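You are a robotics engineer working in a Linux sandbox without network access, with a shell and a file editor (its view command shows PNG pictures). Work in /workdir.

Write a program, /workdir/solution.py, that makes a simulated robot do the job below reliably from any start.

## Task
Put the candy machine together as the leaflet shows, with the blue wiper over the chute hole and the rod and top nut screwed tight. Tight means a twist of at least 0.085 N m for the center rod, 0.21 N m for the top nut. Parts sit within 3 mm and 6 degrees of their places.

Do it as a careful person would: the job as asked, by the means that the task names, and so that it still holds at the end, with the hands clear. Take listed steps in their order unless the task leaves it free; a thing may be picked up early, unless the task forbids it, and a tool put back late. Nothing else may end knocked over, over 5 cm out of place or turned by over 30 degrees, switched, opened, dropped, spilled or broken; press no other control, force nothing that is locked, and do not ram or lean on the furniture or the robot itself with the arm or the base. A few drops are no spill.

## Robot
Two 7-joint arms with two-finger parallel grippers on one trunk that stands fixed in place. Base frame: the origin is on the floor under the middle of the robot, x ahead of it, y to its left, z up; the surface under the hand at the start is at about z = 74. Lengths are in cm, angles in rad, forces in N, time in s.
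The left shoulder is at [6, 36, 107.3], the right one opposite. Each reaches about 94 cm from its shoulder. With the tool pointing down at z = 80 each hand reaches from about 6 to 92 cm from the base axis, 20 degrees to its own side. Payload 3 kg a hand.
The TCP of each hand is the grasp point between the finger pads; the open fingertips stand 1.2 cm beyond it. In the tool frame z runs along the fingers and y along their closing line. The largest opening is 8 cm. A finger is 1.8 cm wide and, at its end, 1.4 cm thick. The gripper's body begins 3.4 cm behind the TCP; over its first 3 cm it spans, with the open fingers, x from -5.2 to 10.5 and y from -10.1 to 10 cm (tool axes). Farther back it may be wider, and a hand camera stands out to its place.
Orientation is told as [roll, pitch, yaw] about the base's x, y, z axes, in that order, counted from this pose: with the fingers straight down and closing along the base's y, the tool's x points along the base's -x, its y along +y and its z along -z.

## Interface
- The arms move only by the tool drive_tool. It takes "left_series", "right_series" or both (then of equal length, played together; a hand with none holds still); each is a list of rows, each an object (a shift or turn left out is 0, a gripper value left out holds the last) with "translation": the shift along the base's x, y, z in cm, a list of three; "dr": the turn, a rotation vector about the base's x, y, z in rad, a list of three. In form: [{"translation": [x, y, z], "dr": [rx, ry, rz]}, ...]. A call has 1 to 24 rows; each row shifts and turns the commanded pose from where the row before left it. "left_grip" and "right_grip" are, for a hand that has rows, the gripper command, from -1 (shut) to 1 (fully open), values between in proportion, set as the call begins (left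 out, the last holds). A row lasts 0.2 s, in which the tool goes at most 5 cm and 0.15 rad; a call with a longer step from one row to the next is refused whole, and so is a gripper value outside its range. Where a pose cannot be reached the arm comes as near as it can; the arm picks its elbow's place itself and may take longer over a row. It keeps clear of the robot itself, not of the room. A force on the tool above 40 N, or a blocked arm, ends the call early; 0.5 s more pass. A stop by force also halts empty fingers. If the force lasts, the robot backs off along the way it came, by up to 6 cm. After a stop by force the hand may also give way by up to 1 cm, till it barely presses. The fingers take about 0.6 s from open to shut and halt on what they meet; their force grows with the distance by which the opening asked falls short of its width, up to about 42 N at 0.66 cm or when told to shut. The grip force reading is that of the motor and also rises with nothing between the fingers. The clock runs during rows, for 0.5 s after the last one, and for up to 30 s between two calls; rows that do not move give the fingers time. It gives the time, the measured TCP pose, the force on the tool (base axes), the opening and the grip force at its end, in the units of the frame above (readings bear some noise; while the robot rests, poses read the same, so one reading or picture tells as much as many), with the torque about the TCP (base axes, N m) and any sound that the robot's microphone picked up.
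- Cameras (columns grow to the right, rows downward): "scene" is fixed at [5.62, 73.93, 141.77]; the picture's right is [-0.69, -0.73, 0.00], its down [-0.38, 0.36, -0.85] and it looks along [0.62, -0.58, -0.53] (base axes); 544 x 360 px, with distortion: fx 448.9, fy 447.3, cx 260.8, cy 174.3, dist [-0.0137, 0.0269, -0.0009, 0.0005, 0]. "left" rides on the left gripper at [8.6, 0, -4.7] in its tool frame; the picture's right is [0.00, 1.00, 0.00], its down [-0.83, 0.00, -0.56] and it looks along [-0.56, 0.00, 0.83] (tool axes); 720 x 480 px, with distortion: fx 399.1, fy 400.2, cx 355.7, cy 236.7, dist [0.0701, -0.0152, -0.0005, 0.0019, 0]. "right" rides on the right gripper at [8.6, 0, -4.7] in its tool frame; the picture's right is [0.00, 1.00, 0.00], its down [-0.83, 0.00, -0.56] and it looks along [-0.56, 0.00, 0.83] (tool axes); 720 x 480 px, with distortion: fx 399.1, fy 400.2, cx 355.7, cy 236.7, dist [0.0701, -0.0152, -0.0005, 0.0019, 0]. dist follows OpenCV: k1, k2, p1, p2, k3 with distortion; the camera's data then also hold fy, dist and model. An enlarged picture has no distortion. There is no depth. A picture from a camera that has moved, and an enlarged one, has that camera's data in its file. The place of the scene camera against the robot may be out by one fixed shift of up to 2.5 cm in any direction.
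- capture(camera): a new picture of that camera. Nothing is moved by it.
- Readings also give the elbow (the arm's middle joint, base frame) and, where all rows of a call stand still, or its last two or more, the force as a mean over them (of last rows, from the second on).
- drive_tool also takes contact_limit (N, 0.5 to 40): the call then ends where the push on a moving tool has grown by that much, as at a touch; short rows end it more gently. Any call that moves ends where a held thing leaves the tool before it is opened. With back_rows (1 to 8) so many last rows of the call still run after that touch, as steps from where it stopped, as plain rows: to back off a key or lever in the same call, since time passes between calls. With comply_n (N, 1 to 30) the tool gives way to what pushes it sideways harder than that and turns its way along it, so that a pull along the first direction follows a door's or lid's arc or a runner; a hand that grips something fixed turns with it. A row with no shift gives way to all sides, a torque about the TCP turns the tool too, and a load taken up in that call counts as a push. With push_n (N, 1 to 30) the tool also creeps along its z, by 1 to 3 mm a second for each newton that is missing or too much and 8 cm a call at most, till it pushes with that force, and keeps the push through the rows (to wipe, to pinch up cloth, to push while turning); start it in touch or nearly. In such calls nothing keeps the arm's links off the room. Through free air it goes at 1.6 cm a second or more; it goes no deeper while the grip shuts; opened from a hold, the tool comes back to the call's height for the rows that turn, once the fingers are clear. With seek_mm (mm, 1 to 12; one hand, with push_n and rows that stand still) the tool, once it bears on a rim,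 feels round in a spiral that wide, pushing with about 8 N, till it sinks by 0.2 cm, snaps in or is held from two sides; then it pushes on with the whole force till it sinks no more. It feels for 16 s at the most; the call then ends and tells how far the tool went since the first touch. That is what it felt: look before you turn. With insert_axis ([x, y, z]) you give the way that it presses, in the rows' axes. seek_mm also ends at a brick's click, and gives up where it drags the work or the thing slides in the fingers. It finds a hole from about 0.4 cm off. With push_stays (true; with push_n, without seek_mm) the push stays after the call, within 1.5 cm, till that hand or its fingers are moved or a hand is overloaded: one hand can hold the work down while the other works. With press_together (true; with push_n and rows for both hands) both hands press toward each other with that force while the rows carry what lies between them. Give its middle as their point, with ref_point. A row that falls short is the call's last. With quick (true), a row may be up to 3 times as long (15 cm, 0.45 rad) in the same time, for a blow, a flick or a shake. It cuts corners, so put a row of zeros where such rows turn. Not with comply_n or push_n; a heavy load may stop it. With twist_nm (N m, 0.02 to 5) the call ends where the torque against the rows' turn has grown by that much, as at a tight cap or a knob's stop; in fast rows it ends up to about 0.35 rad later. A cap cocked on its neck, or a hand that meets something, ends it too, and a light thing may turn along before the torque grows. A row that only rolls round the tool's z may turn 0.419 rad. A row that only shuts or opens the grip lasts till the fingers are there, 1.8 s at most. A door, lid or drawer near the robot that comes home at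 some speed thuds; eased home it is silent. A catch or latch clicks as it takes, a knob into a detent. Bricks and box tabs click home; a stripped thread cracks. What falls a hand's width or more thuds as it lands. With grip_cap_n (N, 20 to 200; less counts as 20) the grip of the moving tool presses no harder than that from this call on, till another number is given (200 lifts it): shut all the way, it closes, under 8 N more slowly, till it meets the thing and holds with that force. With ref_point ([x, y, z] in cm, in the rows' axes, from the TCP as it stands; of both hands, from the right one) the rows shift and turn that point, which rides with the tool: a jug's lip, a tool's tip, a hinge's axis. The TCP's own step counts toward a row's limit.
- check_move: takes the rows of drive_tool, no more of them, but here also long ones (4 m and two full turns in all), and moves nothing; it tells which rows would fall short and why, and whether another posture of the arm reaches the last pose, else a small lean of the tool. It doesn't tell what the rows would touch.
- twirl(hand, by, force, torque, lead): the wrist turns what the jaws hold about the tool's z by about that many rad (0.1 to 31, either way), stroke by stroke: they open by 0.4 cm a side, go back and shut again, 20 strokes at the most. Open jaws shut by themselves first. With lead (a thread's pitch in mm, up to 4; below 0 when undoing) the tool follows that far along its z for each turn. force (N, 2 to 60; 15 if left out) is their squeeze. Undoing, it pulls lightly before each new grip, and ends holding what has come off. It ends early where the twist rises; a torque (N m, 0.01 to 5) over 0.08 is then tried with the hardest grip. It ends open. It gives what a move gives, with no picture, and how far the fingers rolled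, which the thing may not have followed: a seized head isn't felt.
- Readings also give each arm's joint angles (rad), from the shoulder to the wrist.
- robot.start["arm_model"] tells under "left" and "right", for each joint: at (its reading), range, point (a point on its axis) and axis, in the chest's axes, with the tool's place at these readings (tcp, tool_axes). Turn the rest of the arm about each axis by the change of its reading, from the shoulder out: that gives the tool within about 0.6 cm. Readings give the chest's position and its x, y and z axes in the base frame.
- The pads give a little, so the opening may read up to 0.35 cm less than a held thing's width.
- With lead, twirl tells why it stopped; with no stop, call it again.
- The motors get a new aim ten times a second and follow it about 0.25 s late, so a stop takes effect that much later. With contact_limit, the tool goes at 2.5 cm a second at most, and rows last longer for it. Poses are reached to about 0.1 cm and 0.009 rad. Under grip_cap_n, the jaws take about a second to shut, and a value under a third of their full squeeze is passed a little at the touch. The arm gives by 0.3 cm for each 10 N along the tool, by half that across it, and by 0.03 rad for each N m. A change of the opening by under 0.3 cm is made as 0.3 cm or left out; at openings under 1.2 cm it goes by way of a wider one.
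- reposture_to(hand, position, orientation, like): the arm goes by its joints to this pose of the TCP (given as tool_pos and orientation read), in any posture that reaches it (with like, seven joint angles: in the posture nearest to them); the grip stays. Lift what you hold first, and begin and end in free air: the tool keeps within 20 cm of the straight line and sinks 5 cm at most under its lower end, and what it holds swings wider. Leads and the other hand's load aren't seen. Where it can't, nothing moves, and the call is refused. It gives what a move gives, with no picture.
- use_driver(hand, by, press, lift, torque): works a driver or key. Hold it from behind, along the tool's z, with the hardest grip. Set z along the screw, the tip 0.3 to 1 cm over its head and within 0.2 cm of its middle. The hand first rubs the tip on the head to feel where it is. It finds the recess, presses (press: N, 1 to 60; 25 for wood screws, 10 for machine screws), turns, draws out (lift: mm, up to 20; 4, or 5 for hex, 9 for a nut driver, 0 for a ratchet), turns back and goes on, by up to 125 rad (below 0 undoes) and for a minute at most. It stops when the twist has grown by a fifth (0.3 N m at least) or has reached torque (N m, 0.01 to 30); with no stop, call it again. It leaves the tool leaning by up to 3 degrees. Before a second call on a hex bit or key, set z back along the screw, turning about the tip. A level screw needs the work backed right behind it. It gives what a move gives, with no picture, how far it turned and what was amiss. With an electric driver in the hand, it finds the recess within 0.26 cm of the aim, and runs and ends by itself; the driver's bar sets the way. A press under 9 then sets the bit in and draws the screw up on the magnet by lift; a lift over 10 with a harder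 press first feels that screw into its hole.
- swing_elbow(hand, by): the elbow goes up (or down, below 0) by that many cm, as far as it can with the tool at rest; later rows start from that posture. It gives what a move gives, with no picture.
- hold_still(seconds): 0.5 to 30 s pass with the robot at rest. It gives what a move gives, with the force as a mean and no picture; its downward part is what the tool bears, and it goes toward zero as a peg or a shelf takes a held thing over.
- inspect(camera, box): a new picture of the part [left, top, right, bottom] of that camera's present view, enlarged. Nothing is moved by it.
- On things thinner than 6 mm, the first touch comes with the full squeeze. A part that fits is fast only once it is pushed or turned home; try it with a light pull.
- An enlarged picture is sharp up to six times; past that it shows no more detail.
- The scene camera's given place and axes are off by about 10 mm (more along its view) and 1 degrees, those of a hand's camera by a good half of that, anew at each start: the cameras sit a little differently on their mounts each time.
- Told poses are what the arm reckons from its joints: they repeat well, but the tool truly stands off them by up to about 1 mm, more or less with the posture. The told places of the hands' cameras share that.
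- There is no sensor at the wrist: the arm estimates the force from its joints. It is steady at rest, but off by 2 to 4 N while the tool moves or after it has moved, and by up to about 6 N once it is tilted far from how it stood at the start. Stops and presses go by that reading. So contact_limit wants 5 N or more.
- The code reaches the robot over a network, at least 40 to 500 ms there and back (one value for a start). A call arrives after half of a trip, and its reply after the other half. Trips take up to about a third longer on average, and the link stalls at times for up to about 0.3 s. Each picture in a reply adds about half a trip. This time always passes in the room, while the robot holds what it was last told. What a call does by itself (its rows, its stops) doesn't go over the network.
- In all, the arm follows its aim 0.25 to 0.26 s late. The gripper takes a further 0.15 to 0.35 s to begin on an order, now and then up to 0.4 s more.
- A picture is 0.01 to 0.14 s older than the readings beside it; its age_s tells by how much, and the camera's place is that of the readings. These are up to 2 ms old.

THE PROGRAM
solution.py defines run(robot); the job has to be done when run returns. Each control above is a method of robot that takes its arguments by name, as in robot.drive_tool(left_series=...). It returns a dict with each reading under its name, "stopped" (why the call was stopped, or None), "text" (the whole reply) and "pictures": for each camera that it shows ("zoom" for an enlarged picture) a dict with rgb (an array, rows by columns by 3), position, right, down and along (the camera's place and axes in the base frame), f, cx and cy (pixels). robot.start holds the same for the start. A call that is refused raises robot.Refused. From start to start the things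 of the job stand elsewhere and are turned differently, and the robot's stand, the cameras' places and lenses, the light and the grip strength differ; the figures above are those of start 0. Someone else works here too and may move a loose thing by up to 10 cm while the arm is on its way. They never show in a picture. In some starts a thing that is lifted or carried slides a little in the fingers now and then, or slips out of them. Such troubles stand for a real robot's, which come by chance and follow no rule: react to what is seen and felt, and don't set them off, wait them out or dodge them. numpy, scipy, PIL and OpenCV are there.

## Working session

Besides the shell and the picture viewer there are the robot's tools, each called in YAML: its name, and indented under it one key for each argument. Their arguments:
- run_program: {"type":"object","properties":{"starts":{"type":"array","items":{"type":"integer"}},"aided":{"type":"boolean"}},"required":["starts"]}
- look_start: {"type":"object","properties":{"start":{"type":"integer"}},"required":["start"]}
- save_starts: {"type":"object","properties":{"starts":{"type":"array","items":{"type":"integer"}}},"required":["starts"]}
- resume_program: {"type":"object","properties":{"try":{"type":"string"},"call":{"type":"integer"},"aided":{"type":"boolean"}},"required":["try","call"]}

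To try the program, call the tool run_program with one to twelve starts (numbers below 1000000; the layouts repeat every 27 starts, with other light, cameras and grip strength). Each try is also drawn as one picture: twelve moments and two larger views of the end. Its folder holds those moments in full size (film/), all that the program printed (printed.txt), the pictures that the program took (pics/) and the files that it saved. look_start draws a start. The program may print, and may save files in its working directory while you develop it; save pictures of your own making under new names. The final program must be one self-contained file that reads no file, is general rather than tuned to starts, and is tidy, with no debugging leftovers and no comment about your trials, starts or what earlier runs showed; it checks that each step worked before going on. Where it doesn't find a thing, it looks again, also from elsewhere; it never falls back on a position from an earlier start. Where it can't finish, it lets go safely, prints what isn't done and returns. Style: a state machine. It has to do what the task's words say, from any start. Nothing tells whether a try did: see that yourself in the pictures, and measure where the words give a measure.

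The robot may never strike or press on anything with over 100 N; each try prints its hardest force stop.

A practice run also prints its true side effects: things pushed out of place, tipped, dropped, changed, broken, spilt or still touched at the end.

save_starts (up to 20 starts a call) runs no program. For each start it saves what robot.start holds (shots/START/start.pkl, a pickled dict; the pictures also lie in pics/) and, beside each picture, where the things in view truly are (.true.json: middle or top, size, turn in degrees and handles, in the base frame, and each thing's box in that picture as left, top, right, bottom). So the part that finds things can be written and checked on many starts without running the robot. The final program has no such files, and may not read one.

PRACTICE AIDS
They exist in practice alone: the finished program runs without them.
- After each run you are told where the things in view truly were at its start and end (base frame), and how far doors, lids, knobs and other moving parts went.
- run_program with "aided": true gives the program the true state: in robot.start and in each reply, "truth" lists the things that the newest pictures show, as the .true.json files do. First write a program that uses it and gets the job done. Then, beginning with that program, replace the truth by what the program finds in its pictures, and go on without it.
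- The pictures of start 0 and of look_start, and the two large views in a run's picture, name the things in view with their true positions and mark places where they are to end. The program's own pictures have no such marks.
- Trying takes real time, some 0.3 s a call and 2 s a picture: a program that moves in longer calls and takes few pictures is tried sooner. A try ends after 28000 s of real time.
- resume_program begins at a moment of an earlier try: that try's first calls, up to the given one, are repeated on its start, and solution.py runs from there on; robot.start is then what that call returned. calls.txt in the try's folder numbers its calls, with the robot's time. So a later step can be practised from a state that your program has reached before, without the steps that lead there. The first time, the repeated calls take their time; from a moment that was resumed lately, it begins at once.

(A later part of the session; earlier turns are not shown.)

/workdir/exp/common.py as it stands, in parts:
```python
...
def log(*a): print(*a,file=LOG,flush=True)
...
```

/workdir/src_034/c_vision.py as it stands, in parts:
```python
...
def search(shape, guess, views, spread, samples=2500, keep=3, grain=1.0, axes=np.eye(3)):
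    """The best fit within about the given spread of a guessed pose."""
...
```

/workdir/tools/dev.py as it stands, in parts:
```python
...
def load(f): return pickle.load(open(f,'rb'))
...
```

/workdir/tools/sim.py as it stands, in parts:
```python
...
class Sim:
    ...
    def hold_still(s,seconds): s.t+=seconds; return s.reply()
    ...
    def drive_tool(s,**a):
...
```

```bash
cd /workdir; cat exp/common.py exp/full.py; cat tools/sim.py; cat tools/build.sh tools/resume.sh
```

```text
import pickle, time, functools, traceback, base64, zlib
np.set_printoptions(precision=3,suppress=True,linewidth=200)
_n=[0]; LOG=open('log.txt','w'); _depth=[0]; _room=[None]; _calls=[0]; _now=[0.0]; STATE=None
def log(*a): print(*a,file=LOG,flush=True)
class Counting:
    def __init__(s,robot): s._r=robot; s.start=robot.start; s.Refused=robot.Refused
    def __getattr__(s,k):
        f=getattr(s._r,k)
        def w(**a):
            _calls[0]+=1
            try: r=f(**a)
            except s.Refused as e: log('    REFUSED',k,e); raise
            _now[0]=r.get('t',_now[0])
            snd=[l for l in r['text'].split('\n') if 'sound' in l.lower() or 'heard' in l.lower()]
            if snd: log('    SOUND',snd)
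            return r
        return w
def keep(name,view,items=(),gamma=0.7):
    im=(255*(view.rgb[:,:,::-1]/255.)**gamma).astype(np.uint8).copy()
    for k,(shape,T) in enumerate(items):
        for u,v in view.project(apply(T,view.sight(shape,T).points)): cv2.circle(im,(int(u*16),int(v*16)),20,[(0,255,0),(255,0,255),(255,255,0),(0,255,255)][k%4],-1,cv2.LINE_AA,4)
    cv2.imwrite(f'k{view.n:03d}_{name}.jpg',im)
def show(T): return f"{T[:3,3].round(3)} lean {np.degrees(lean_of(T)):.1f}@{np.degrees(bearing(T[:3,2])):.0f} yaw {np.degrees(bearing(T[:3,0])):.1f}"
def _name(shape):
    if isinstance(shape,list): shape=shape[-1]
    if shape is MACHINE: return 'machine'
    if shape is FITTED_ROD: return 'fittedrod'
    for p in _room[0].parts:
        if p.shape is shape: return p.name
    return 'other'
def _vdump(v): return dict(png=cv2.imencode('.png',v.rgb)[1],f=v.f,cx=v.centre[0],cy=v.centre[1],camera=v.camera,**v.info)
def _vload(d,room):
    d=dict(d,rgb=cv2.imdecode(d['png'],1)); sh={p.name:p.shape for p in room.parts}; sh['machine']=MACHINE
    v=View(d,d['camera'],[(fingers_shape(d['width']),d['tool'])]+[(sh[k],T) for k,T in d['screens']])
    v.info={k:d[k] for k in ('wide','tool','width','side','screens','machine','poses','point','n')}; v.n=d['n']
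    if d['wide']: v.filled=cv2.morphologyEx((v.rgb.sum(-1)>0).astype(np.float32),cv2.MORPH_CLOSE,np.ones((5,5),np.uint8))
    return v
_look=Hand.look
def look(self,point=None,size=None,screens=()):
    v=_look(self,point,size,screens); _n[0]+=1; v.n=_n[0]
    v.info=dict(wide=point is None,tool=self.measured,width=self.width,side=self.side,n=v.n,
        screens=[(_name(s),T) for s,T in screens],machine=_room[0].machine,poses={p.name:p.pose for p in _room[0].parts},point=point)
    pickle.dump(_vdump(v),open(f'v{v.n:03d}.pkl','wb'))
    return v
Hand.look=look
def _fitlog(fn,isrec=False):
    @functools.wraps(fn)
    def w(*a,**k):
        _depth[0]+=1; t=time.process_time()
        try: fit=fn(*a,**k)
        finally: _depth[0]-=1
        if _depth[0]==0:
            shapes,guess,views=(a[1].shape,None,a[3]) if isrec else a[:3]
            if hasattr(views[0],'n'):
                d='' if guess is None or np.ndim(guess)!=2 else f'd {(fit.pose-guess)[:3,3].round(3)} r {np.degrees(turn_of(fit.pose@inverse(guess))).round(1)}'
                log(f'  {fn.__name__} {_name(shapes)} v{[v.n for v in views]} s={fit.support:.2f} {show(fit.pose)} {d} ({time.process_time()-t:.1f}s)')
                pickle.dump(dict(name=_name(shapes),fn=fn.__name__,guess=tuple(a[2])[:2] if isrec and a[2] is not None else guess,fit=fit.pose,support=fit.support,views=[v.n for v in views]),open(f'f{views[-1].n:03d}_{fn.__name__}.pkl','wb'))
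                for s,v in paired(shapes,views): keep(_name(s),v,[(s,fit.pose)])
        return fit
    return w
refine=_fitlog(refine); search=_fitlog(search); recognise=_fitlog(recognise,True); _ras=recognise_at_seat
def recognise_at_seat(room,part,views): return _fitlog(lambda r,p,x,v:_ras(r,p,v),True)(room,part,None,views)
search_among=_fitlog(search_among)
_drive=Hand.drive; _own=Hand.own_move
def _state(h): return f"c{_calls[0]} t={h.reply['t']:.0f} at {h.measured[:3,3].round(2)} w={h.width:.2f} g={h.reply[h.side+'_grip_force']:.0f} F={h.force.round(1)} M={h.torque.round(2)} e={h.outward*(h.elbow-h.shoulder)[1]:.0f}"
def drive(self,path,**k):
    r=_drive(self,path,**k)
    extra=[l for l in self.reply['text'].split('\n') if l and not l.startswith(('left','right','chest','t:','stopped'))]
    log(f'    {self.side[0]} drive{len(path)} {" ".join(f"{a}={b}" for a,b in k.items())} {_state(self)} off {(self.measured-path[-1])[:3,3].round(2)}',('STOP '+r if r else '')[:160].replace('the force on the tool changed by as much as was asked','TOUCH').split('; the commanded')[0],extra or '') if len(path) else 0
    return r
def own_move(self,control,**k):
    r=_own(self,control,**k); log(f'    {self.side[0]} {control} {k} {_state(self)} stopped={r["stopped"]} |',[l for l in r['text'].split('\n') if not l.startswith(('left','right','chest','t:'))]); return r
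Hand.drive=drive; Hand.own_move=own_move
def _steplog(cls,name):
    fn=getattr(cls,name)
    def w(self,*a,**k):
        log(' >',name,*[x.name for x in a if isinstance(x,Part)])
        r=fn(self,*a,**k)
        if name=='sight_seated': log('  SEAT',a[1].name,np.round(self.room.seat_error(a[1]),3))
        return r
    setattr(cls,name,w)
for _c in (Crew,Worker):
    for _m in list(vars(_c)):
        if callable(vars(_c)[_m]) and _m not in ('__init__','other','free_hands','wide_view','home','park','go','go_to_best','face','put_machine','close_views','empty_first','views_round','find_parts','sight_load','sight_machine','tool_over','clasp','stroke','look_at_machine'): _steplog(_c,_m)
_stroke=Worker.stroke
def stroke(self,hand,part,path,*a,**k):
    r=_stroke(self,hand,part,path,*a,**k); log(f'  TWIST {part.name} {len(path)-1} {r:.2f}'); return r
Worker.stroke=stroke
_go=Crew.go
def go(self,hand,target):
    r=_go(self,hand,target); ly=lean_and_yaw(target)
    log(f'    {hand.side[0]} go {r} {target[:3,3].round(1)} lean {np.degrees(norm(ly[0])):.0f} yaw {np.degrees(ly[1]):.0f} off {norm((hand.measured-target)[:3,3]):.2f} swing {np.degrees(hand.elbow_swing()):.0f} j={hand.joints.round(1)}'); return r
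Crew.go=go
_cal=Hand.calibrate
def calibrate(self):
    s=_cal(self); log('  cal',self.side,round(s,2),self.mount[:3,3]); return s
Hand.calibrate=calibrate
def _plain(x,job):
    if isinstance(x,Part): return ('@part',x.name)
    if isinstance(x,Hand): return ('@hand',x.side)
    if isinstance(x,View): return ('@view',x.n)
    if isinstance(x,Solid): return ('@solid',vars(x))
    if isinstance(x,State): return ('@state',x.name)
    if isinstance(x,Counter): return ('@counter',[(_plain(k,job),v) for k,v in x.items()])
    if isinstance(x,Option): return ('@option',[_plain(y,job) for y in x])
    if type(x) in (list,tuple): return type(x)(_plain(y,job) for y in x)
    return x
def _rich(x,job,views):
    if type(x) is tuple and x and isinstance(x[0],str) and x[0].startswith('@'):
        k,v=x
        if k=='@part': return job.room.part(v)
        if k=='@hand': return job.worker.hands[v=='right']
        if k=='@view': return _vload(views[v],job.room)
        if k=='@state': return State[v]
        if k=='@counter': return Counter({_rich(a,job,views):b for a,b in v})
        if k=='@option': return Option(*[_rich(y,job,views) for y in v])
        if k=='@solid': s=Solid.__new__(Solid); vars(s).update(v); return s
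    if type(x) in (list,tuple): return type(x)(_rich(y,job,views) for y in x)
    return x
_SKIP=('model','robot','worker','room','hands','parts','reply','shape','patch','lying','grip','thread','under','drums','stops','gate','name','turns')
def _objs(job): return [job,job.worker,job.room,*job.worker.hands,*job.room.parts]
def save_state(job,state):
    S=dict(state=state,calls=_calls[0],n=_n[0],objs=[{k:_plain(v,job) for k,v in vars(o).items() if k not in _SKIP} for o in _objs(job)],views=[v.n for v in job.worker.overview])
    pickle.dump(S,open(f's{_calls[0]:04d}_{state.lower()}_{job.part.name if job.part else ""}.state','wb'))
def _statelog(name):
    fn=getattr(Job,name)
    def w(self):
        _room[0]=self.room; save_state(self,name.upper())
        log(f'== {name.upper()} {self.part.name if self.part else ""} call {_calls[0]} t={_now[0]:.0f}')
        try: return fn(self)
        except (Trouble,self.robot.Refused) as e: log('!! TROUBLE',e); raise
        except Exception: log(traceback.format_exc()); raise
    setattr(Job,name,w)
for _s in State:
    if _s is not State.END: _statelog(_s.name.lower())
def resume(robot):
    r=robot.hold_still(seconds=0.5)
    S=min(pickle.loads(zlib.decompress(base64.b64decode(STATE))),key=lambda S:sum(norm(o['measured'][:3,3]-r[o['side']+'_tool_pos']) for o in S['objs'][3:5]))
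    robot.start=S['start']; job=Job(robot); _room[0]=job.room
    for o,d in zip(_objs(job),S['objs']): vars(o).update({k:_rich(v,job,S['views']) for k,v in d.items()})
    _calls[0]=S['calls']+1; _n[0]=S['n']
    for h in job.worker.hands: h.note(r)
    return job,State[S['state']]
def run(robot):
    robot=Counting(robot)
    if STATE is None:
        s=robot.start; pickle.dump({k:v for k,v in s.items() if k not in('pictures','truth')}|dict(pictures={c:{k:v for k,v in p.items() if k!='rgb'} for c,p in s['pictures'].items()}),open('start.state','wb'))
        Job(robot).run()
    else:
        job,state=resume(robot); pickle.dump(robot.start,open('start.state','wb')); job.run(state)
    log('END t',_now[0],'calls',_calls[0])
"""offline kinematic sim with faked vision: sim.py layouts [move] [drop] [seed]"""
from dev import *
import types, io, contextlib, os
class Refused(Exception): pass
def fk(m,ch,q):
    T=pose(ch); P=[];A=[]
    for p,a,d in zip(m['P'],m['A'],q-m['at']):
        P.append(apply(T,p)); A.append(T[:3,:3]@a); R=cv2.Rodrigues(a*d)[0]; T=T@pose(p-R@p,R)
    return np.array(P),np.array(A),T@m['T']
class Sim:
    Refused=Refused
    def __init__(s,n,seed,move=0,drop=0):
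        s.start=load(f'/workdir/shots/{n}/start.pkl'); s.ch=np.array(s.start['chest position']); s.true=true_room(n); s.rng=np.random.default_rng(seed*100+n)
        s.move,s.drop=move,drop; s.dropped=[]; s.notes=[]; s.t=0; s.emax=-9; s.swings=0; s.state=''; s.held={}; s.turned=Counter(); s.near=99; s.j2=9; s.hh=99
        if n%27 in (2,22): p=s.true.part('nut'); p.pose=p.pose@lift(2.25)@pose(rotation=turn([np.pi,0,0]))
        s.m={};s.q={};s.cmd={};s.w={}
        for k in ('left','right'):
            m=s.m[k]=dict(s.start['arm_model'][k]); m.update(P=np.array(m['point']),A=unit(np.array(m['axis'])),at=np.array(m['at']),T=pose(m['tcp'],Rotation.from_matrix(np.array(m['tool_axes']).T).as_matrix()),R=np.array(m['range']))
            s.q[k]=np.array(s.start[k+'_joint angles']); s.cmd[k]=s.tool(k); s.w[k]=8.0
        s.start=dict(s.start,**s.reply())
    def tool(s,k): return fk(s.m[k],s.ch,s.q[k])[2]
    def reply(s,stopped=None,mz=0):
        r=dict(stopped=stopped,text='',t=s.t)
        for k in s.q:
            P,A,T=fk(s.m[k],s.ch,s.q[k])
            r.update({k+'_tool_pos':T[:3,3],k+'_orientation':Rotation.from_matrix(T[:3,:3]@DOWN).as_euler('xyz'),k+'_width':s.w[k],k+'_force':[0,0,0],k+'_wrist_torque':[0,0,mz],k+'_joint angles':s.q[k],k+'_elbow':P[3]})
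        return r
    def ik(s,k,q,T):
        m=s.m[k]
        for it in range(8):
            P,A,X=fk(m,s.ch,q); e=np.r_[(T-X)[:3,3]/100,turn_of(T@inverse(X))]
            if norm(e)<3e-4: break
            J=np.r_[np.cross(A,X[:3,3]-P).T/100,A.T]; free=np.ones(7)
            for _ in range(2):
                Jf=J*free; d=Jf.T@np.linalg.solve(Jf@Jf.T+1e-4*np.eye(6),e); d*=min(1,0.3/max(abs(d).max(),1e-9))
                bad=(q+d<m['R'][:,0]+.02)|(q+d>m['R'][:,1]-.02)
                if not bad.any(): break
                free[bad]=0
            q=np.clip(q+d,m['R'][:,0]+.02,m['R'][:,1]-.02)
        return q,norm(e[:3])>0.005 or norm(e[3:])>0.04
    def step(s,T,row): return pose(T[:3,3]+row['translation'],turn(row['dr'])@T[:3,:3])
    def check_move(s,**a):
        k='left' if 'left_series' in a else 'right'; q,T=s.q[k],s.cmd[k]
        for row in a[k+'_series']:
            n=int(max(norm(row['translation'])/4,norm(row['dr'])/.13))+1
            for i in range(n):
                T=s.step(T,{x:np.array(row[x])/n for x in row}); q,short=s.ik(k,q,T)
            if short: s.note('check short'); return dict(text='fall short')
        return dict(text='ok')
    def note(s,x):
        x=f'[{s.state}] {x}'
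        if x not in s.notes: s.notes.append(x)
    def hold_still(s,seconds): s.t+=seconds; return s.reply()
    def swing_elbow(s,hand,by):
        k=hand; s.swings+=1; q=s.q[k]; T=s.tool(k); s.t+=1.5
        for _ in range(60):
            P,A,X=fk(s.m[k],s.ch,q); n=np.linalg.svd(np.r_[np.cross(A,X[:3,3]-P).T/100,A.T])[2][-1]
            v=(np.cross(A[:3],P[3]-P[:3])*n[:3,None]).sum(0)
            if abs(v[2])<0.15*norm(v): break
            q=s.ik(k,q+0.03*n*np.sign(v[2]),T)[0]
        s.q[k]=q; s.cmd[k]=s.tool(k); return s.reply()
    def ground(s,p,T):
        if p.on_post() and s.true.over_well(T) or not p.on_post() and norm((T-s.true.machine@p.seat)[:2,3])<1:
            return T[2,3]-74-p.seat[2,3]-(max(p.thread.length-s.turned[p.name]*.1/6.283,0) if p.thread else 0)
        return apply(T,p.points())[:,2].min()-74.45
    def drive_tool(s,**a):
        k='left' if 'left_series' in a else 'right'; stopped=None; mz=0; s.t+=0.8
        if k+'_grip' in a:
            w=(a[k+'_grip']+1)*4
            if w>s.w[k]: s.held.pop(k,None); s.w[k]=w
            elif k not in s.held:
                s.w[k]=w; T=s.tool(k)
                for p in s.true.parts:
                    L=apply(inverse(p.pose),T[:3,3])
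                    if w==0 and s.job.part and np.hypot(*L[:2])<1.7 and -1.5<L[2]<p.shape.height+1.3 and (not p.placed or p.name==s.job.part.name):
                        s.held[k]=(p,inverse(T)@p.pose); s.w[k]=(p.grip if p.name=='rod' else p.under if p.under and abs(apply(inverse(p.pose),apply(T,.75*UP))[2]-p.under.z-.75)<abs(apply(inverse(p.pose),apply(T,.75*UP))[2]-p.grip.z+.75) else p.grip).width-0.1
        for row in a[k+'_series']:
            if norm(row['translation'])>5 or norm(row['dr'])>0.15: raise Refused('long row')
            T=s.cmd[k]=s.step(s.cmd[k],row); s.q[k],short=s.ik(k,s.q[k],T); s.t+=0.2
            if short: s.cmd[k]=s.tool(k); s.note('short'); break
            P=fk(s.m[k],s.ch,s.q[k])[0]; e=(P[3]-P[0])[1]*(1 if k=='left' else -1); s.j2=min(s.j2,s.q[k][1])
            ey=apply(inverse(s.true.machine),P[3])[1]
            if k=='right' and e>s.emax: s.emax,s.eat=e,f'{s.state} y={ey:.0f} j={s.q[k].round(1)}'
            if k=='right' and ey>52: s.note(f'ELBOW at wall {apply(inverse(s.true.machine),P[3]).round(-1)}')
            pts=np.r_[HAND_BODY,finger_points(s.w[k])]; p=None
            if k in s.held:
                p,H=s.held[k]
                if p.placed and p.thread and 'SCREW' in s.state:
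                    s.turned[p.name]-=row['dr'][2]; mz=0.3*(s.turned[p.name]>37.7)
                    p.pose=shifted(p.pose,-s.ground(p,p.pose)*UP)
                else:
                    p.pose=T@H; g=s.ground(p,p.pose); p.placed=False
                    if g<-0.01 and row['translation'][2]<0 and 'contact_limit' in a:
                        s.cmd[k]=shifted(T,-g*UP); s.q[k]=s.ik(k,s.q[k],s.cmd[k])[0]; p.pose=s.cmd[k]@H; stopped='touch'; p.placed=norm((p.pose-s.true.machine@p.seat)[:2,3])<1; break
                    if s.drop and 'contact_limit' not in a and g>3 and s.rng.random()<0.035 and p.name in os.environ.get('ONLY',p.name) and p.name not in s.dropped and not s.dropped.append(p.name) and 35<apply(inverse(s.true.machine),T[:3,3])[0]*-1+55:
                        s.drop-=1; s.held.pop(k); s.w[k]=0; s.scatter(p,5,True); stopped='left'; break
            c=s.true.clearance(T[None],pts,p or s.job.part and s.true.part(s.job.part.name),0.0)[0]
            if c<-0.1: s.note(f'HIT {k} {c:.0f}')
            o='left' if k=='right' else 'right'; Po=fk(s.m[o],s.ch,s.q[o]); 
            if 'PASS' in s.state:
                d=distance_to(body_solids(Po[2])+finger_solids(Po[2],s.w[o]),apply(T,pts))
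                if d<0.1: s.note(f'HANDS {d:.1f}')
            else:
                line=lambda P,X:np.r_[np.linspace(P[3],P[4],8),np.linspace(P[6],X[:3,3],5),apply(X,[[0,8,-7],[0,-8,-7],[8,0,-6]])]
                d=norm(line(P,T)[:,None]-line(Po[0],Po[2]),axis=-1).min()
                if d<s.hh: s.hh,s.hat=d,f'{s.state} {k} {T[:3,3].round(0)}'
        return s.reply(stopped,mz)
    def scatter(s,p,far,tumble=False):
        old=p.pose
        for i in range(300):
            R=turn(UP*s.rng.uniform(0,6.3))@(old[:3,:3] if not tumble else turn([rad(s.rng.choice(dict(rod=[90,90,83,100],nut=[0,180,131,90,45],gear=[0,120,124,180],lid=[0,180,108],dish=[0,180,20],globe=[0,0,60,90]).get(p.name,[0,20]))),0,0]))
            T=pose(rotation=R); at=apply(old,p.shape.middle)+s.rng.uniform(0.4,1)*(far+i/30)*heading(s.rng.uniform(0,6.3))
            at=at-apply(T,p.shape.middle); at[2]=74.45-apply(T,p.points())[:,2].min(); T=shifted(T,at)
            L=apply(inverse(s.true.machine),apply(T,p.points()))
            if s.true.clearance(T[None],p.points(),p,-3)[0]>0.3 and L[:,0].max()<21: p.pose=T; s.note(f'{"dropped" if tumble else "moved"} {p.name} to {apply(inverse(s.true.machine),p.middle()).round(0)[:2]} lean {np.degrees(lean_of(T)):.0f}'); return
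SIM=[None]
def _truth(shape):
    s=SIM[0]; shape=shape[-1] if isinstance(shape,list) else shape
    if shape is MACHINE or shape is FITTED_ROD: return s.true.machine
    for p,q in zip(s.job.room.parts,s.true.parts):
        if p.shape is shape: return q.pose
    return s.true.machine@pose([-10.5,apply(inverse(s.true.machine),s.true.leaflet[0].corners.mean(0))[1],0])
def refine(shape,T,views,*a,**k):
    X=_truth(shape); return Fit(X,.9) if norm((X-T)[:3,3])<1.5 or getattr(shape,'radius',0)>20 else Fit(T,.2)
search=refine
def sees(v,x):
    c=apply(inverse(v.camera),x); return c[2]>0 and abs(c[0]/c[2])<.85 and -.6<c[1]/c[2]<.45
def machine_guesses(v,z): return [SIM[0].true.machine] if sees(v,apply(SIM[0].true.machine,[0,0,5])) else []
def table_bounds(*a): return (-31,22,-55,65)
def sightings(room,views,part,patch,*a,**k):
    p=SIM[0].true.part(part.name); x=apply(p.pose,patch.marks[0])
    return [Sighting(1,x,patch)] if any(sees(v,x) for v in views) and abs(x[2]-74-patch.height)<3 else []
def recognise(room,part,sg,views,*a):
    p=SIM[0].true.part(part.name); return Fit(p.pose,.9 if norm((apply(p.pose,sg.patch.marks[0])-sg.point)[:2])<3 else .2)
def recognise_at_seat(room,part,views):
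    p=SIM[0].true.part(part.name); return Fit(p.pose,.9 if norm((p.pose-room.machine@p.seat)[:2,3])<1 else .2)
def plain_spots(room,views,r): return [(SIM[0].rng.random(),apply(room.frame,[x,y,0])) for x in range(-3,14,4) for y in range(-45,50,6)]
import dev
for _k in 'refine search machine_guesses table_bounds sightings recognise recognise_at_seat plain_spots'.split(): setattr(dev,_k,globals()[_k])
def _look(h,point=None,size=None,screens=()):
    SIM[0].t+=2; C=h.measured@h.mount; v=types.SimpleNamespace(camera=C,eye=C[:3,3]); v.project=lambda x:x; v.contains=lambda x,m:sees(v,x); return v
Hand.look=_look
def _cal(h): h.mount=NOMINAL_MOUNT.copy(); return 1
Hand.calibrate=_cal
_gtb=Crew.go_to_best
def _go(c,options):
    s=SIM[0]; r=_gtb(c,options)
    if s.move and sys._getframe(1).f_code.co_name=='reach_round' and 'SCREW' not in s.state and s.rng.random()<0.25:
        s.move-=1; s.scatter(s.true.part(s.job.part.name),10)
    return r
Crew.go_to_best=_go
for _s in State:
    if _s is not State.END:
        def _w(self,fn=getattr(Job,_s.name.lower()),name=_s.name):
            SIM[0].state=f'{name} {self.part.name if self.part else ""}'; SIM[0].seq.append(SIM[0].state); return fn(self)
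        setattr(Job,_s.name.lower(),_w)
def one(n,seed=0,move=0,drop=0):
    s=SIM[0]=Sim(n,seed,move,drop); s.seq=[]; s.job=Job(s); out=io.StringIO(); t=time.process_time()
    with contextlib.redirect_stdout(out): s.job.run()
    ok=all(p.done() for p in s.job.room.parts)
    s.notes+=[x for a,x in zip(s.seq[1:],s.seq) if 'RECOVER' in a and not ok or 'RECOVER' in a and not move and not drop]
    lines=[l for l in out.getvalue().split('\n') if l and 'no longer where' not in l and 'slipped' not in l]
    return (f'{n}/{seed} {"ok" if ok else "FAIL"} t={s.t:.0f}+{time.process_time()-t:.0f} e={s.emax:.1f} ({s.eat}) sw={s.swings} j2={s.j2:.2f} hh={s.hh:.0f}{s.hat if s.hh<15 else ""} out={sum("BRING" in x for x in s.seq)}'
        +''.join('\n    '+x for x in (s.notes if not ok or lines else [x for x in s.notes if 'moved' not in x and 'dropped' not in x and 'check short' not in x])[:8]+list(dict.fromkeys(lines))[:5]))
if __name__=='__main__':
    from multiprocessing import Pool
    ns=list(range(27)) if sys.argv[1]=='all' else [int(x) for x in sys.argv[1].split(',')]
    a=[int(x) for x in sys.argv[2:]]+[0,0,0]
    if os.environ.get('PRE'): exec(os.environ['PRE'],vars(dev))
    def f(n): return one(n,a[2],a[0],a[1])
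    with Pool(2) as P:
        for r in P.imap(f,ns): print(r,flush=True)
#!/bin/bash
# build.sh [experiment.py] : solution.py from src (without z_*.py if an experiment is given)
cd /workdir
if [ -n "$1" ]; then cat $(ls src/*.py) exp/common.py "$1" > solution.py; else cat src/*.py > solution.py; fi
python -m py_compile solution.py && wc -l solution.py
#!/bin/bash
# resume.sh exp/X.py runs/R/sNNNN_x.state ... : solution.py that goes on from that state (the one whose hand poses match)
cd /workdir; tools/build.sh $1; shift
python - "$@" >> solution.py <<'PY'
import pickle,sys,os,zlib,base64,glob
A=[]
for f in sys.argv[1:]:
    d=os.path.dirname(f); S=pickle.load(open(f,'rb')); S['start']=pickle.load(open(d+'/start.state','rb'))
    def find(n):
        c=[d+f'/v{n:03d}.pkl']+sorted(glob.glob(f'runs/*_{d.split("_")[-1]}/v{n:03d}.pkl'))[::-1]
        return pickle.load(open(next(x for x in c if os.path.exists(x)),'rb'))
    S['views']={n:find(n) for n in S['views']}; A.append(S); print(d,'resume call',S['calls'],file=sys.stderr)
print("STATE='%s'"%base64.b64encode(zlib.compress(pickle.dumps(A))).decode())
PY
ls -la solution.py
```

```bash
cd /workdir; cat > exp/repost.py <<'EOF'
import numpy as np
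def run(robot):
    r=robot.hold_still(seconds=0.5)
    def sh(r):
        for s in ('left','right'): print(s,r[s+'_tool_pos'],r[s+'_orientation'],r[s+'_joint angles'],r[s+'_elbow'],r['stopped'],r['t'])
    sh(r)
    print([k for k in robot.start])
EOF
cp exp/repost.py solution.py; python - <<'EOF'
import pickle
s=pickle.load(open('/workdir/runs/034_start301/start.state','rb'))
print(s['arm_model']['right'])
EOF
```

```text
{'at': [0.03194, -0.06021, 0.00663, 2.11534, 0.0, 1.08559, 0.03857], 'range': [[-2.86234, 2.86234], [-1.72788, 1.72788], [-2.86234, 2.86234], [0.10472, 3.03687], [-2.86234, 2.86234], [-0.57596, 3.12414], [-3.64774, 2.07694]], 'point': [[6.0, -36.0, 0.0], [6.0, -36.0, 0.0], [4.1, -36.06, 31.54], [12.33, -35.74, 32.04], [50.12, -34.28, 21.46], [50.12, -34.28, 21.46], [58.93, -33.95, 10.77]], 'axis': [[0.0, 0.0, 1.0], [-0.032, 0.9995, 0.0], [-0.0602, -0.0019, 0.9982], [-0.0387, 0.9993, -0.0004], [0.8843, 0.034, -0.4656], [-0.0387, 0.9993, -0.0004], [0.0009, -0.0004, -1.0]], 'slides': [False, False, False, False, False, False, False], 'tcp': [58.94, -33.95, 0.77], 'tool_axes': [[-1.0, -0.0001, -0.0009], [-0.0001, 1.0, -0.0004], [0.0009, -0.0004, -1.0]]}
```

resume_program:
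  try: "033_start301"
  call: 182

```text
start 301: the program ran to its end; ended at 242 s after 1 calls; force stops 0; side effects: none; picture: runs/035_start301/film.png
truly, at the start (base frame, cm): drive gear middle [78.2, -3.8, 76.1], turned 24.0 degrees; portion wheel middle [75.2, -18.9, 76.1], turned -20.0 degrees; wiper middle [62.8, -31.8, 75.8], turned -101.0 degrees; globe middle [81.1, 47.4, 80.4], turned -37.0 degrees; globe lid middle [74.5, 22.8, 75.7], turned 155.0 degrees; catch dish middle [58.1, 36.8, 75.7], turned -107.0 degrees; center rod middle [76.2, -28.1, 80.3], turned 9.0 degrees; top nut middle [61.4, -10.9, 76.0], turned -37.0 degrees; candy machine base middle [70.8, 10.2, 80.5], turned -90.0 degrees; globe board middle [69.1, 38.4, 74.4], turned -96.0 degrees; candy machine handle middle [74.0, 3.4, 78.1], turned to -720.0 degrees (shut -720.0, open 720.0); wheel board middle [69.6, -18.0, 75.1], turned -81.0 degrees
truly, at the end (base frame, cm): drive gear middle [74.0, 10.2, 82.4], turned -29.0 degrees; portion wheel middle [75.2, -18.9, 76.1], turned -20.0 degrees; wiper middle [62.8, -31.8, 75.8], turned -101.0 degrees; globe middle [81.1, 47.4, 80.4], turned -37.0 degrees; globe lid middle [74.5, 22.8, 75.7], turned 155.0 degrees; catch dish middle [58.1, 36.8, 75.7], turned -107.0 degrees; center rod middle [76.2, -28.1, 80.3], turned 9.0 degrees; top nut middle [61.4, -10.9, 76.0], turned -37.0 degrees; globe board middle [69.1, 38.4, 74.4], turned -96.0 degrees
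truly, parts that move: candy machine handle turns from -720 (shut) to 720 (open) degrees: -720 at the start, -720 to -720 on the way, -720 at the end
left [58.98, 33.99, 115.27] [0.0, 0.098, -0.438] [-0.045, -0.042, 0.096, 1.888, -0.033, 1.386, -0.38] [12.9, 35.53, 139.2] None 241.9
right [59.0, -34.04, 115.29] [0.0, 0.098, 0.434] [2.032, 0.096, -2.023, 1.887, 0.047, 1.388, -0.442] [12.91, -33.2, 139.11] None 241.9
['stopped', 'text', 't', 'left_tool_pos', 'left_orientation', 'left_force', 'left_wrist_torque', 'left_width', 'left_grip_force', 'left_joint angles', 'left_elbow', 'right_tool_pos', 'right_orientation', 'right_force', 'right_wrist_torque', 'right_width', 'right_grip_force', 'right_joint angles', 'right_elbow', "right joints allow a turn about the tool's z of", 'chest position', 'chest axes', 'pictures', 'arm_model']
```

```bash
cd /workdir; python - <<'EOF'
import glob,re,numpy as np
rows=[]
for f in glob.glob('/workdir/runs/03[124]_start*/log.txt'):
    st=''
    for l in open(f):
        if l.startswith('=='): st=' '.join(l.split()[1:3])
        m=re.search(r'([lr]) go True (\[.*?\]).* swing (\d+) j=\[(.*)\]',l)
        if m: rows.append((f.split('/')[-2],st,m[1],m[2],int(m[3]),np.array(m[4].split(),float)))
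J=np.array([r[-1] for r in rows]); print(len(J))
print(np.histogram(abs(J[:,2]),[0,.2,.4,.6,.8,1,1.2,1.5,2,3]))
print(np.histogram(J[:,1],[-2,-.5,-.3,-.15,-.05,.05,.15,.3,2]))
for r in sorted(rows,key=lambda r:-abs(r[-1][2]))[:25]: print(r)
print()
for r in sorted([r for r in rows if 'PASS' not in r[1]],key=lambda r:-abs(r[-1][4]))[:8]: print(r)
EOF
```

```text
3500
(array([1863, 1249,  337,   38,   11,    1,    1,    0,    0]), array([0. , 0.2, 0.4, 0.6, 0.8, 1. , 1.2, 1.5, 2. , 3. ]))
(array([   3,   22,   33,   67,  960,  156,  181, 2078]), array([-2.  , -0.5 , -0.3 , -0.15, -0.05,  0.05,  0.15,  0.3 ,  2.  ]))
('031_start5024', 'FINISH dish', 'l', '[ 59.   34.  115.3]', 5, array([ 1.3, -0.1, -1.2,  1.9, -0.1,  1.4, -0.3]))
('032_start210', 'PICK wheel', 'r', '[ 59.  -34.  115.3]', 3, array([ 1. , -0.1, -1. ,  1.9, -0.1,  1.4, -0.3]))
('031_start5006', 'FINISH dish', 'l', '[ 59.   34.  115.3]', 3, array([ 1. , -0.1, -0.9,  1.9, -0.1,  1.4, -0.3]))
('032_start208', 'FIND globe', 'l', '[ 46.6  58.7 103.6]', 18, array([ 0.4, -0.4, -0.9,  2.4, -0.4,  0.9, -0.3]))
('031_start5024', 'FIT dish', 'l', '[61.8  8.4 83.8]', 34, array([ 1.4,  0.8, -0.9,  2.1,  0.2,  0.3,  1.1]))
('032_start208', 'FIND globe', 'l', '[ 46.6  58.7 103.6]', 15, array([ 0.3, -0.4, -0.8,  2.5, -0.3,  0.9, -0.3]))
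('032_start208', 'FIND globe', 'l', '[ 55.9  50.  105.7]', 2, array([ 0.5, -0.1, -0.8,  2.2,  0. ,  1.1,  0.8]))
('032_start201', 'FIND wheel', 'l', '[ 64.7  50.  103.2]', 18, array([ 0.5,  0.4, -0.8,  1.7,  0.2,  1.4, -0.6]))
('032_start210', 'FIND wheel', 'r', '[ 59.  -34.  115.3]', 2, array([ 0.8, -0.1, -0.8,  1.9, -0.1,  1.4, -0.3]))
('032_start210', 'PICK wheel', 'r', '[ 59.  -34.  115.3]', 2, array([ 0.8, -0.1, -0.8,  1.9, -0.1,  1.4, -0.3]))
('031_start82', 'SURVEY call', 'r', '[ 39.5 -53.6  96.5]', 18, array([ 0.3, -0.4, -0.8,  2.7, -0.4,  0.9, -0.1]))
('031_start82', 'SURVEY call', 'r', '[ 22.7 -70.   95.8]', 18, array([-0.4, -0.5, -0.8,  2.8, -0.6,  0.8, -1.7]))
('031_start82', 'SURVEY call', 'r', '[ 31.5 -75.5  91.6]', 1, array([-0.2,  0. , -0.8,  2.5, -0.1,  0.6, -2. ]))
('031_start5006', 'FIT dish', 'l', '[62.1  8.7 83.9]', 22, array([ 1.2,  0.7, -0.7,  2.1, -0.2,  0.3,  1.3]))
('031_start5017', 'LOCATE nut', 'l', '[ 59.   34.  115.3]', 2, array([ 0.7, -0. , -0.7,  1.9, -0.1,  1.4, -0.4]))
('031_start5017', 'FIND nut', 'l', '[ 59.   34.  115.3]', 2, array([ 0.8, -0.1, -0.7,  1.9, -0.1,  1.4, -0.4]))
('032_start208', 'FIND globe', 'l', '[ 46.6  58.7 103.6]', 12, array([ 0.2, -0.3, -0.7,  2.5, -0.2,  0.9, -0.3]))
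('032_start208', 'FIND globe', 'l', '[ 69.1  51.  105.7]', 17, array([ 0.4,  0.4, -0.7,  1.6,  0.4,  1.2,  0.9]))
('032_start208', 'FIND globe', 'l', '[ 55.8  51.6 100.7]', 5, array([ 0.4, -0.1, -0.7,  2.4, -0.3,  0.5,  0.4]))
('032_start201', 'LOCATE wheel', 'l', '[ 62.5   0.9 111.1]', 17, array([ 1.1,  0.5, -0.7,  1.5,  0.4,  1.4,  1.1]))
('032_start201', 'FIND wheel', 'l', '[ 59.   34.  115.3]', 2, array([ 0.7, -0. , -0.7,  1.9, -0.1,  1.4, -0.4]))
('032_start201', 'FIND wheel', 'l', '[ 59.   34.  115.3]', 2, array([ 0.7, -0.1, -0.7,  1.9, -0.1,  1.4, -0.4]))
('032_start201', 'FIND wheel', 'l', '[ 65.5  28.5 103.2]', 14, array([ 0.7,  0.4, -0.7,  1.7,  0.1,  1.4, -0.5]))
('032_start201', 'FIND wheel', 'l', '[ 59.   34.  115.3]', 2, array([ 0.7, -0.1, -0.7,  1.9, -0.1,  1.4, -0.4]))
('032_start210', 'LOCATE wheel', 'r', '[ 59.  -34.  115.3]', 2, array([ 0.8, -0.1, -0.7,  1.9, -0.1,  1.4, -0.4]))

('034_start301', 'FIT dish', 'l', '[55.6 10.7 84.2]', 7, array([ 0.4,  0.4,  0.1,  2.3, -2.4,  0.7, -0.4]))
('034_start328', 'FIT dish', 'l', '[55.7  9.7 84.2]', 3, array([ 0.6,  0.4, -0.1,  2.3, -2.3,  0.6, -0.4]))
('031_start86', 'PICK dish', 'l', '[56.4  3.2 82. ]', 2, array([ 0.7,  0.5, -0.2,  2. , -2.1,  0.1,  1.9]))
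('031_start82', 'FIT dish', 'r', '[ 49.8 -29.   84.4]', 1, array([ 0.7,  0.2, -0.3,  2.6, -1.8,  0.8, -0.4]))
('031_start82', 'PICK dish', 'r', '[ 79.3 -22.6  81.1]', 5, array([ 0.5,  1. , -0.2,  1.4, -1.1,  1. , -1. ]))
('034_start310', 'FIT dish', 'l', '[65.6  8.2 83.9]', 3, array([ 0.6,  0.6, -0.1,  1.9, -1.1,  0.5,  2. ]))
('031_start86', 'FIT dish', 'l', '[61.8  3.6 84.4]', 9, array([ 0.5,  0.6,  0.1,  1.9, -1. ,  0.6,  1.9]))
('031_start82', 'PICK gear', 'r', '[ 38.2 -40.6  82.4]', 3, array([ 0. ,  0.1,  0. ,  2.8, -1. ,  0.8,  0. ]))
```

```bash
cd /workdir; cat > exp/repost.py <<'EOF'
import numpy as np
def run(robot):
    r=robot.hold_still(seconds=0.5)
    def sh(r):
        for s in ('right',): print(s,r[s+'_tool_pos'],r[s+'_orientation'],r[s+'_joint angles'],r[s+'_elbow'],r['stopped'],r['t'])
    sh(r)
    j=r['right_joint angles']
    r=robot.reposture_to(hand='right',position=r['right_tool_pos'],orientation=r['right_orientation'],like=[j[0]+j[2],j[1]*float(np.cos(j[2])),0,*j[3:]])
    sh(r); print([l for l in r['text'].split('\n') if not l.startswith(('left','right_'))])
    sh(robot.hold_still(seconds=0.5))
    sh(robot.drive_tool(right_series=[{}]))
EOF
cp exp/repost.py solution.py
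```

```text
(no output)
```

resume_program:
  try: "033_start301"
  call: 182

```text
start 301: the program ran to its end; ended at 248 s after 4 calls; force stops 0; side effects: none; picture: runs/036_start301/film.png
truly, at the start (base frame, cm): drive gear middle [78.2, -3.8, 76.1], turned 24.0 degrees; portion wheel middle [75.2, -18.9, 76.1], turned -20.0 degrees; wiper middle [62.8, -31.8, 75.8], turned -101.0 degrees; globe middle [81.1, 47.4, 80.4], turned -37.0 degrees; globe lid middle [74.5, 22.8, 75.7], turned 155.0 degrees; catch dish middle [58.1, 36.8, 75.7], turned -107.0 degrees; center rod middle [76.2, -28.1, 80.3], turned 9.0 degrees; top nut middle [61.4, -10.9, 76.0], turned -37.0 degrees; candy machine base middle [70.8, 10.2, 80.5], turned -90.0 degrees; globe board middle [69.1, 38.4, 74.4], turned -96.0 degrees; candy machine handle middle [74.0, 3.4, 78.1], turned to -720.0 degrees (shut -720.0, open 720.0); wheel board middle [69.6, -18.0, 75.1], turned -81.0 degrees
truly, at the end (base frame, cm): drive gear middle [74.0, 10.2, 82.4], turned -29.0 degrees; portion wheel middle [75.2, -18.9, 76.1], turned -20.0 degrees; wiper middle [62.8, -31.8, 75.8], turned -101.0 degrees; globe middle [81.1, 47.4, 80.4], turned -37.0 degrees; globe lid middle [74.5, 22.8, 75.7], turned 155.0 degrees; catch dish middle [58.1, 36.8, 75.7], turned -107.0 degrees; center rod middle [76.2, -28.1, 80.3], turned 9.0 degrees; top nut middle [61.4, -10.9, 76.0], turned -37.0 degrees; globe board middle [69.1, 38.4, 74.4], turned -96.0 degrees
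truly, parts that move: candy machine handle turns from -720 (shut) to 720 (open) degrees: -720 at the start, -720 to -720 on the way, -720 at the end
right [59.0, -34.04, 115.29] [0.0, 0.098, 0.434] [2.032, 0.096, -2.023, 1.887, 0.047, 1.388, -0.442] [12.91, -33.2, 139.11] None 241.9
right [59.01, -34.04, 115.32] [0.0, 0.094, 0.436] [0.248, -0.044, -0.194, 1.888, -0.044, 1.382, -0.372] [12.9, -35.91, 139.21] None 246.0
['t: 246.0', 'chest position: [-0.02, -0.01, 107.29]', 'chest axes: [[1.0, 0.0, 0.0001], [0.0, 1.0, 0.0], [-0.0001, 0.0, 1.0]]']
right [59.02, -34.05, 115.3] [0.0, 0.094, 0.436] [0.248, -0.044, -0.194, 1.888, -0.044, 1.382, -0.372] [12.9, -35.91, 139.21] None 247.4
right [59.02, -34.05, 115.3] [0.0, 0.094, 0.436] [0.248, -0.044, -0.194, 1.888, -0.044, 1.382, -0.372] [12.9, -35.91, 139.21] None 248.2
```

```bash
cd /workdir; python - <<'EOF'
import glob,re,numpy as np,collections
D=collections.defaultdict(list)
for f in glob.glob('/workdir/runs/03[124]_start*/log.txt')+glob.glob('/workdir/runs/025_start*/log.txt'):
    st=prev=''
    for l in open(f):
        if l.startswith('=='): prev=st; st=l.split()[1]
        m=re.search(r'SEAT (\w+) \[(.*)\]',l)
        if m: D[m[1],prev].append(np.array(m[2].split(),float))
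np.set_printoptions(precision=2,suppress=True,linewidth=220)
for k,v in D.items():
    v=np.array(v); print(k,len(v)); print('  aside',np.percentile(v[:,0],[0,50,90,100]),'above',np.percentile(v[:,1],[0,10,50,90,100]),'deg',np.degrees(np.percentile(v[:,2],[0,50,90,100])))
EOF
python tools/sumlog.py 034 | head -60; grep -n "== SCREW rod" runs/034_start323/log.txt
```

```text
('gear', 'FIT') 28
  aside [0.01 0.04 0.06 0.08] above [-0.03 -0.02 -0.    0.02  0.03] deg [0.   0.37 0.57 1.15]
('wheel', 'FIT') 25
  aside [0.01 0.05 0.1  0.13] above [-0.04 -0.03 -0.    0.03  0.03] deg [0.06 0.29 0.69 2.86]
('wiper', 'FIT') 27
  aside [0.   0.04 0.05 0.07] above [-0.07 -0.04 -0.01  0.03  0.07] deg [0.11 0.52 1.38 4.35]
('rod', 'FIT') 27
  aside [0.   0.03 0.07 0.11] above [0.58 0.61 0.68 0.75 0.87] deg [0.   0.29 0.97 1.55]
('rod', 'SCREW') 28
  aside [0.02 0.05 0.09 0.12] above [-0.01  0.01  0.06  0.1   0.22] deg [0.06 0.17 0.48 1.03]
('globe', 'FIT') 25
  aside [0.02 0.07 0.14 0.26] above [-0.26 -0.19 -0.07  0.03  0.09] deg [0.11 2.35 4.13 5.9 ]
('lid', 'FIT') 25
  aside [0.   0.05 0.1  0.12] above [-0.11 -0.06  0.02  0.05  0.06] deg [0.   0.17 0.23 0.34]
('nut', 'FIT') 25
  aside [0.01 0.05 0.08 0.09] above [0.55 0.6  0.63 0.65 0.67] deg [0.06 0.17 0.32 0.4 ]
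('nut', 'SCREW') 25
  aside [0.01 0.04 0.05 0.09] above [-0.03  0.02  0.05  0.08  0.1 ] deg [0.06 0.17 0.29 0.29]
('dish', 'FIT') 26
  aside [0.02 0.07 0.12 0.25] above [-0.03 -0.01  0.05  0.08  0.32] deg [0.06 0.11 0.23 7.45]
301 (L4) ['END t 1516.1 calls 814'] swing 21 BRING_OUT gear@138 SET_DOWN gear@152 FIND gear@168 BRING_OUT gear@186 FIND gear@212 BRING_OUT gear@234
   [SET_DOWN gear@152] SOUND ['heard: thud']
   [SET_DOWN gear@152] !! TROUBLE the gear slipped out of the fingers
   [BRING_OUT gear@186] !! TROUBLE the gear slipped out of the fingers
   [FIT globe@545] STOP it fell short 
305 (L8) ['END t 1452.0 calls 800'] swing 21 FIND globe@504
   [CHECK globe@484] !! TROUBLE the globe is 0.26 cm beside its seat, -0.14 cm above it and 6 degrees off
310 (L13) ['END t 1396.5 calls 757'] swing 28 
311 (L14) ['END t 1374.0 calls 734'] swing 20 
317 (L20) ['END t 1485.1 calls 700'] swing 20 
323 (L26) ['END t 1761.0 calls 879'] swing 17 FIND rod@415 FIND rod@457 FIND rod@494 FIND nut@656
   [CHECK rod@397] !! TROUBLE the rod is 0.12 cm beside its seat, 0.22 cm above it and 0 degrees off
   [SCREW rod@423] !! TROUBLE the rod has moved between the fingers
   [SCREW rod@467] !! TROUBLE the rod has moved between the fingers
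   [PICK nut@626] !! TROUBLE the nut slipped out of the fingers
328 (L4) ['END t 1434.4 calls 787'] swing 20 BRING_OUT gear@138 SET_DOWN gear@152 FIND gear@173
   [FIT wiper@284] STOP stopped in row 2 (right hand): it sank and bears again, or is held from two sides ['the right tool went since the f
336 (L12) ['END t 1294.3 calls 753'] swing 20 FIND dish@701
   [CHECK dish@681] !! TROUBLE the dish is 0.25 cm beside its seat, 0.32 cm above it and 7 degrees off
319:== SCREW rod call 304 t=539
456:== SCREW rod call 423 t=822
506:== SCREW rod call 467 t=914
547:== SCREW rod call 502 t=977
```

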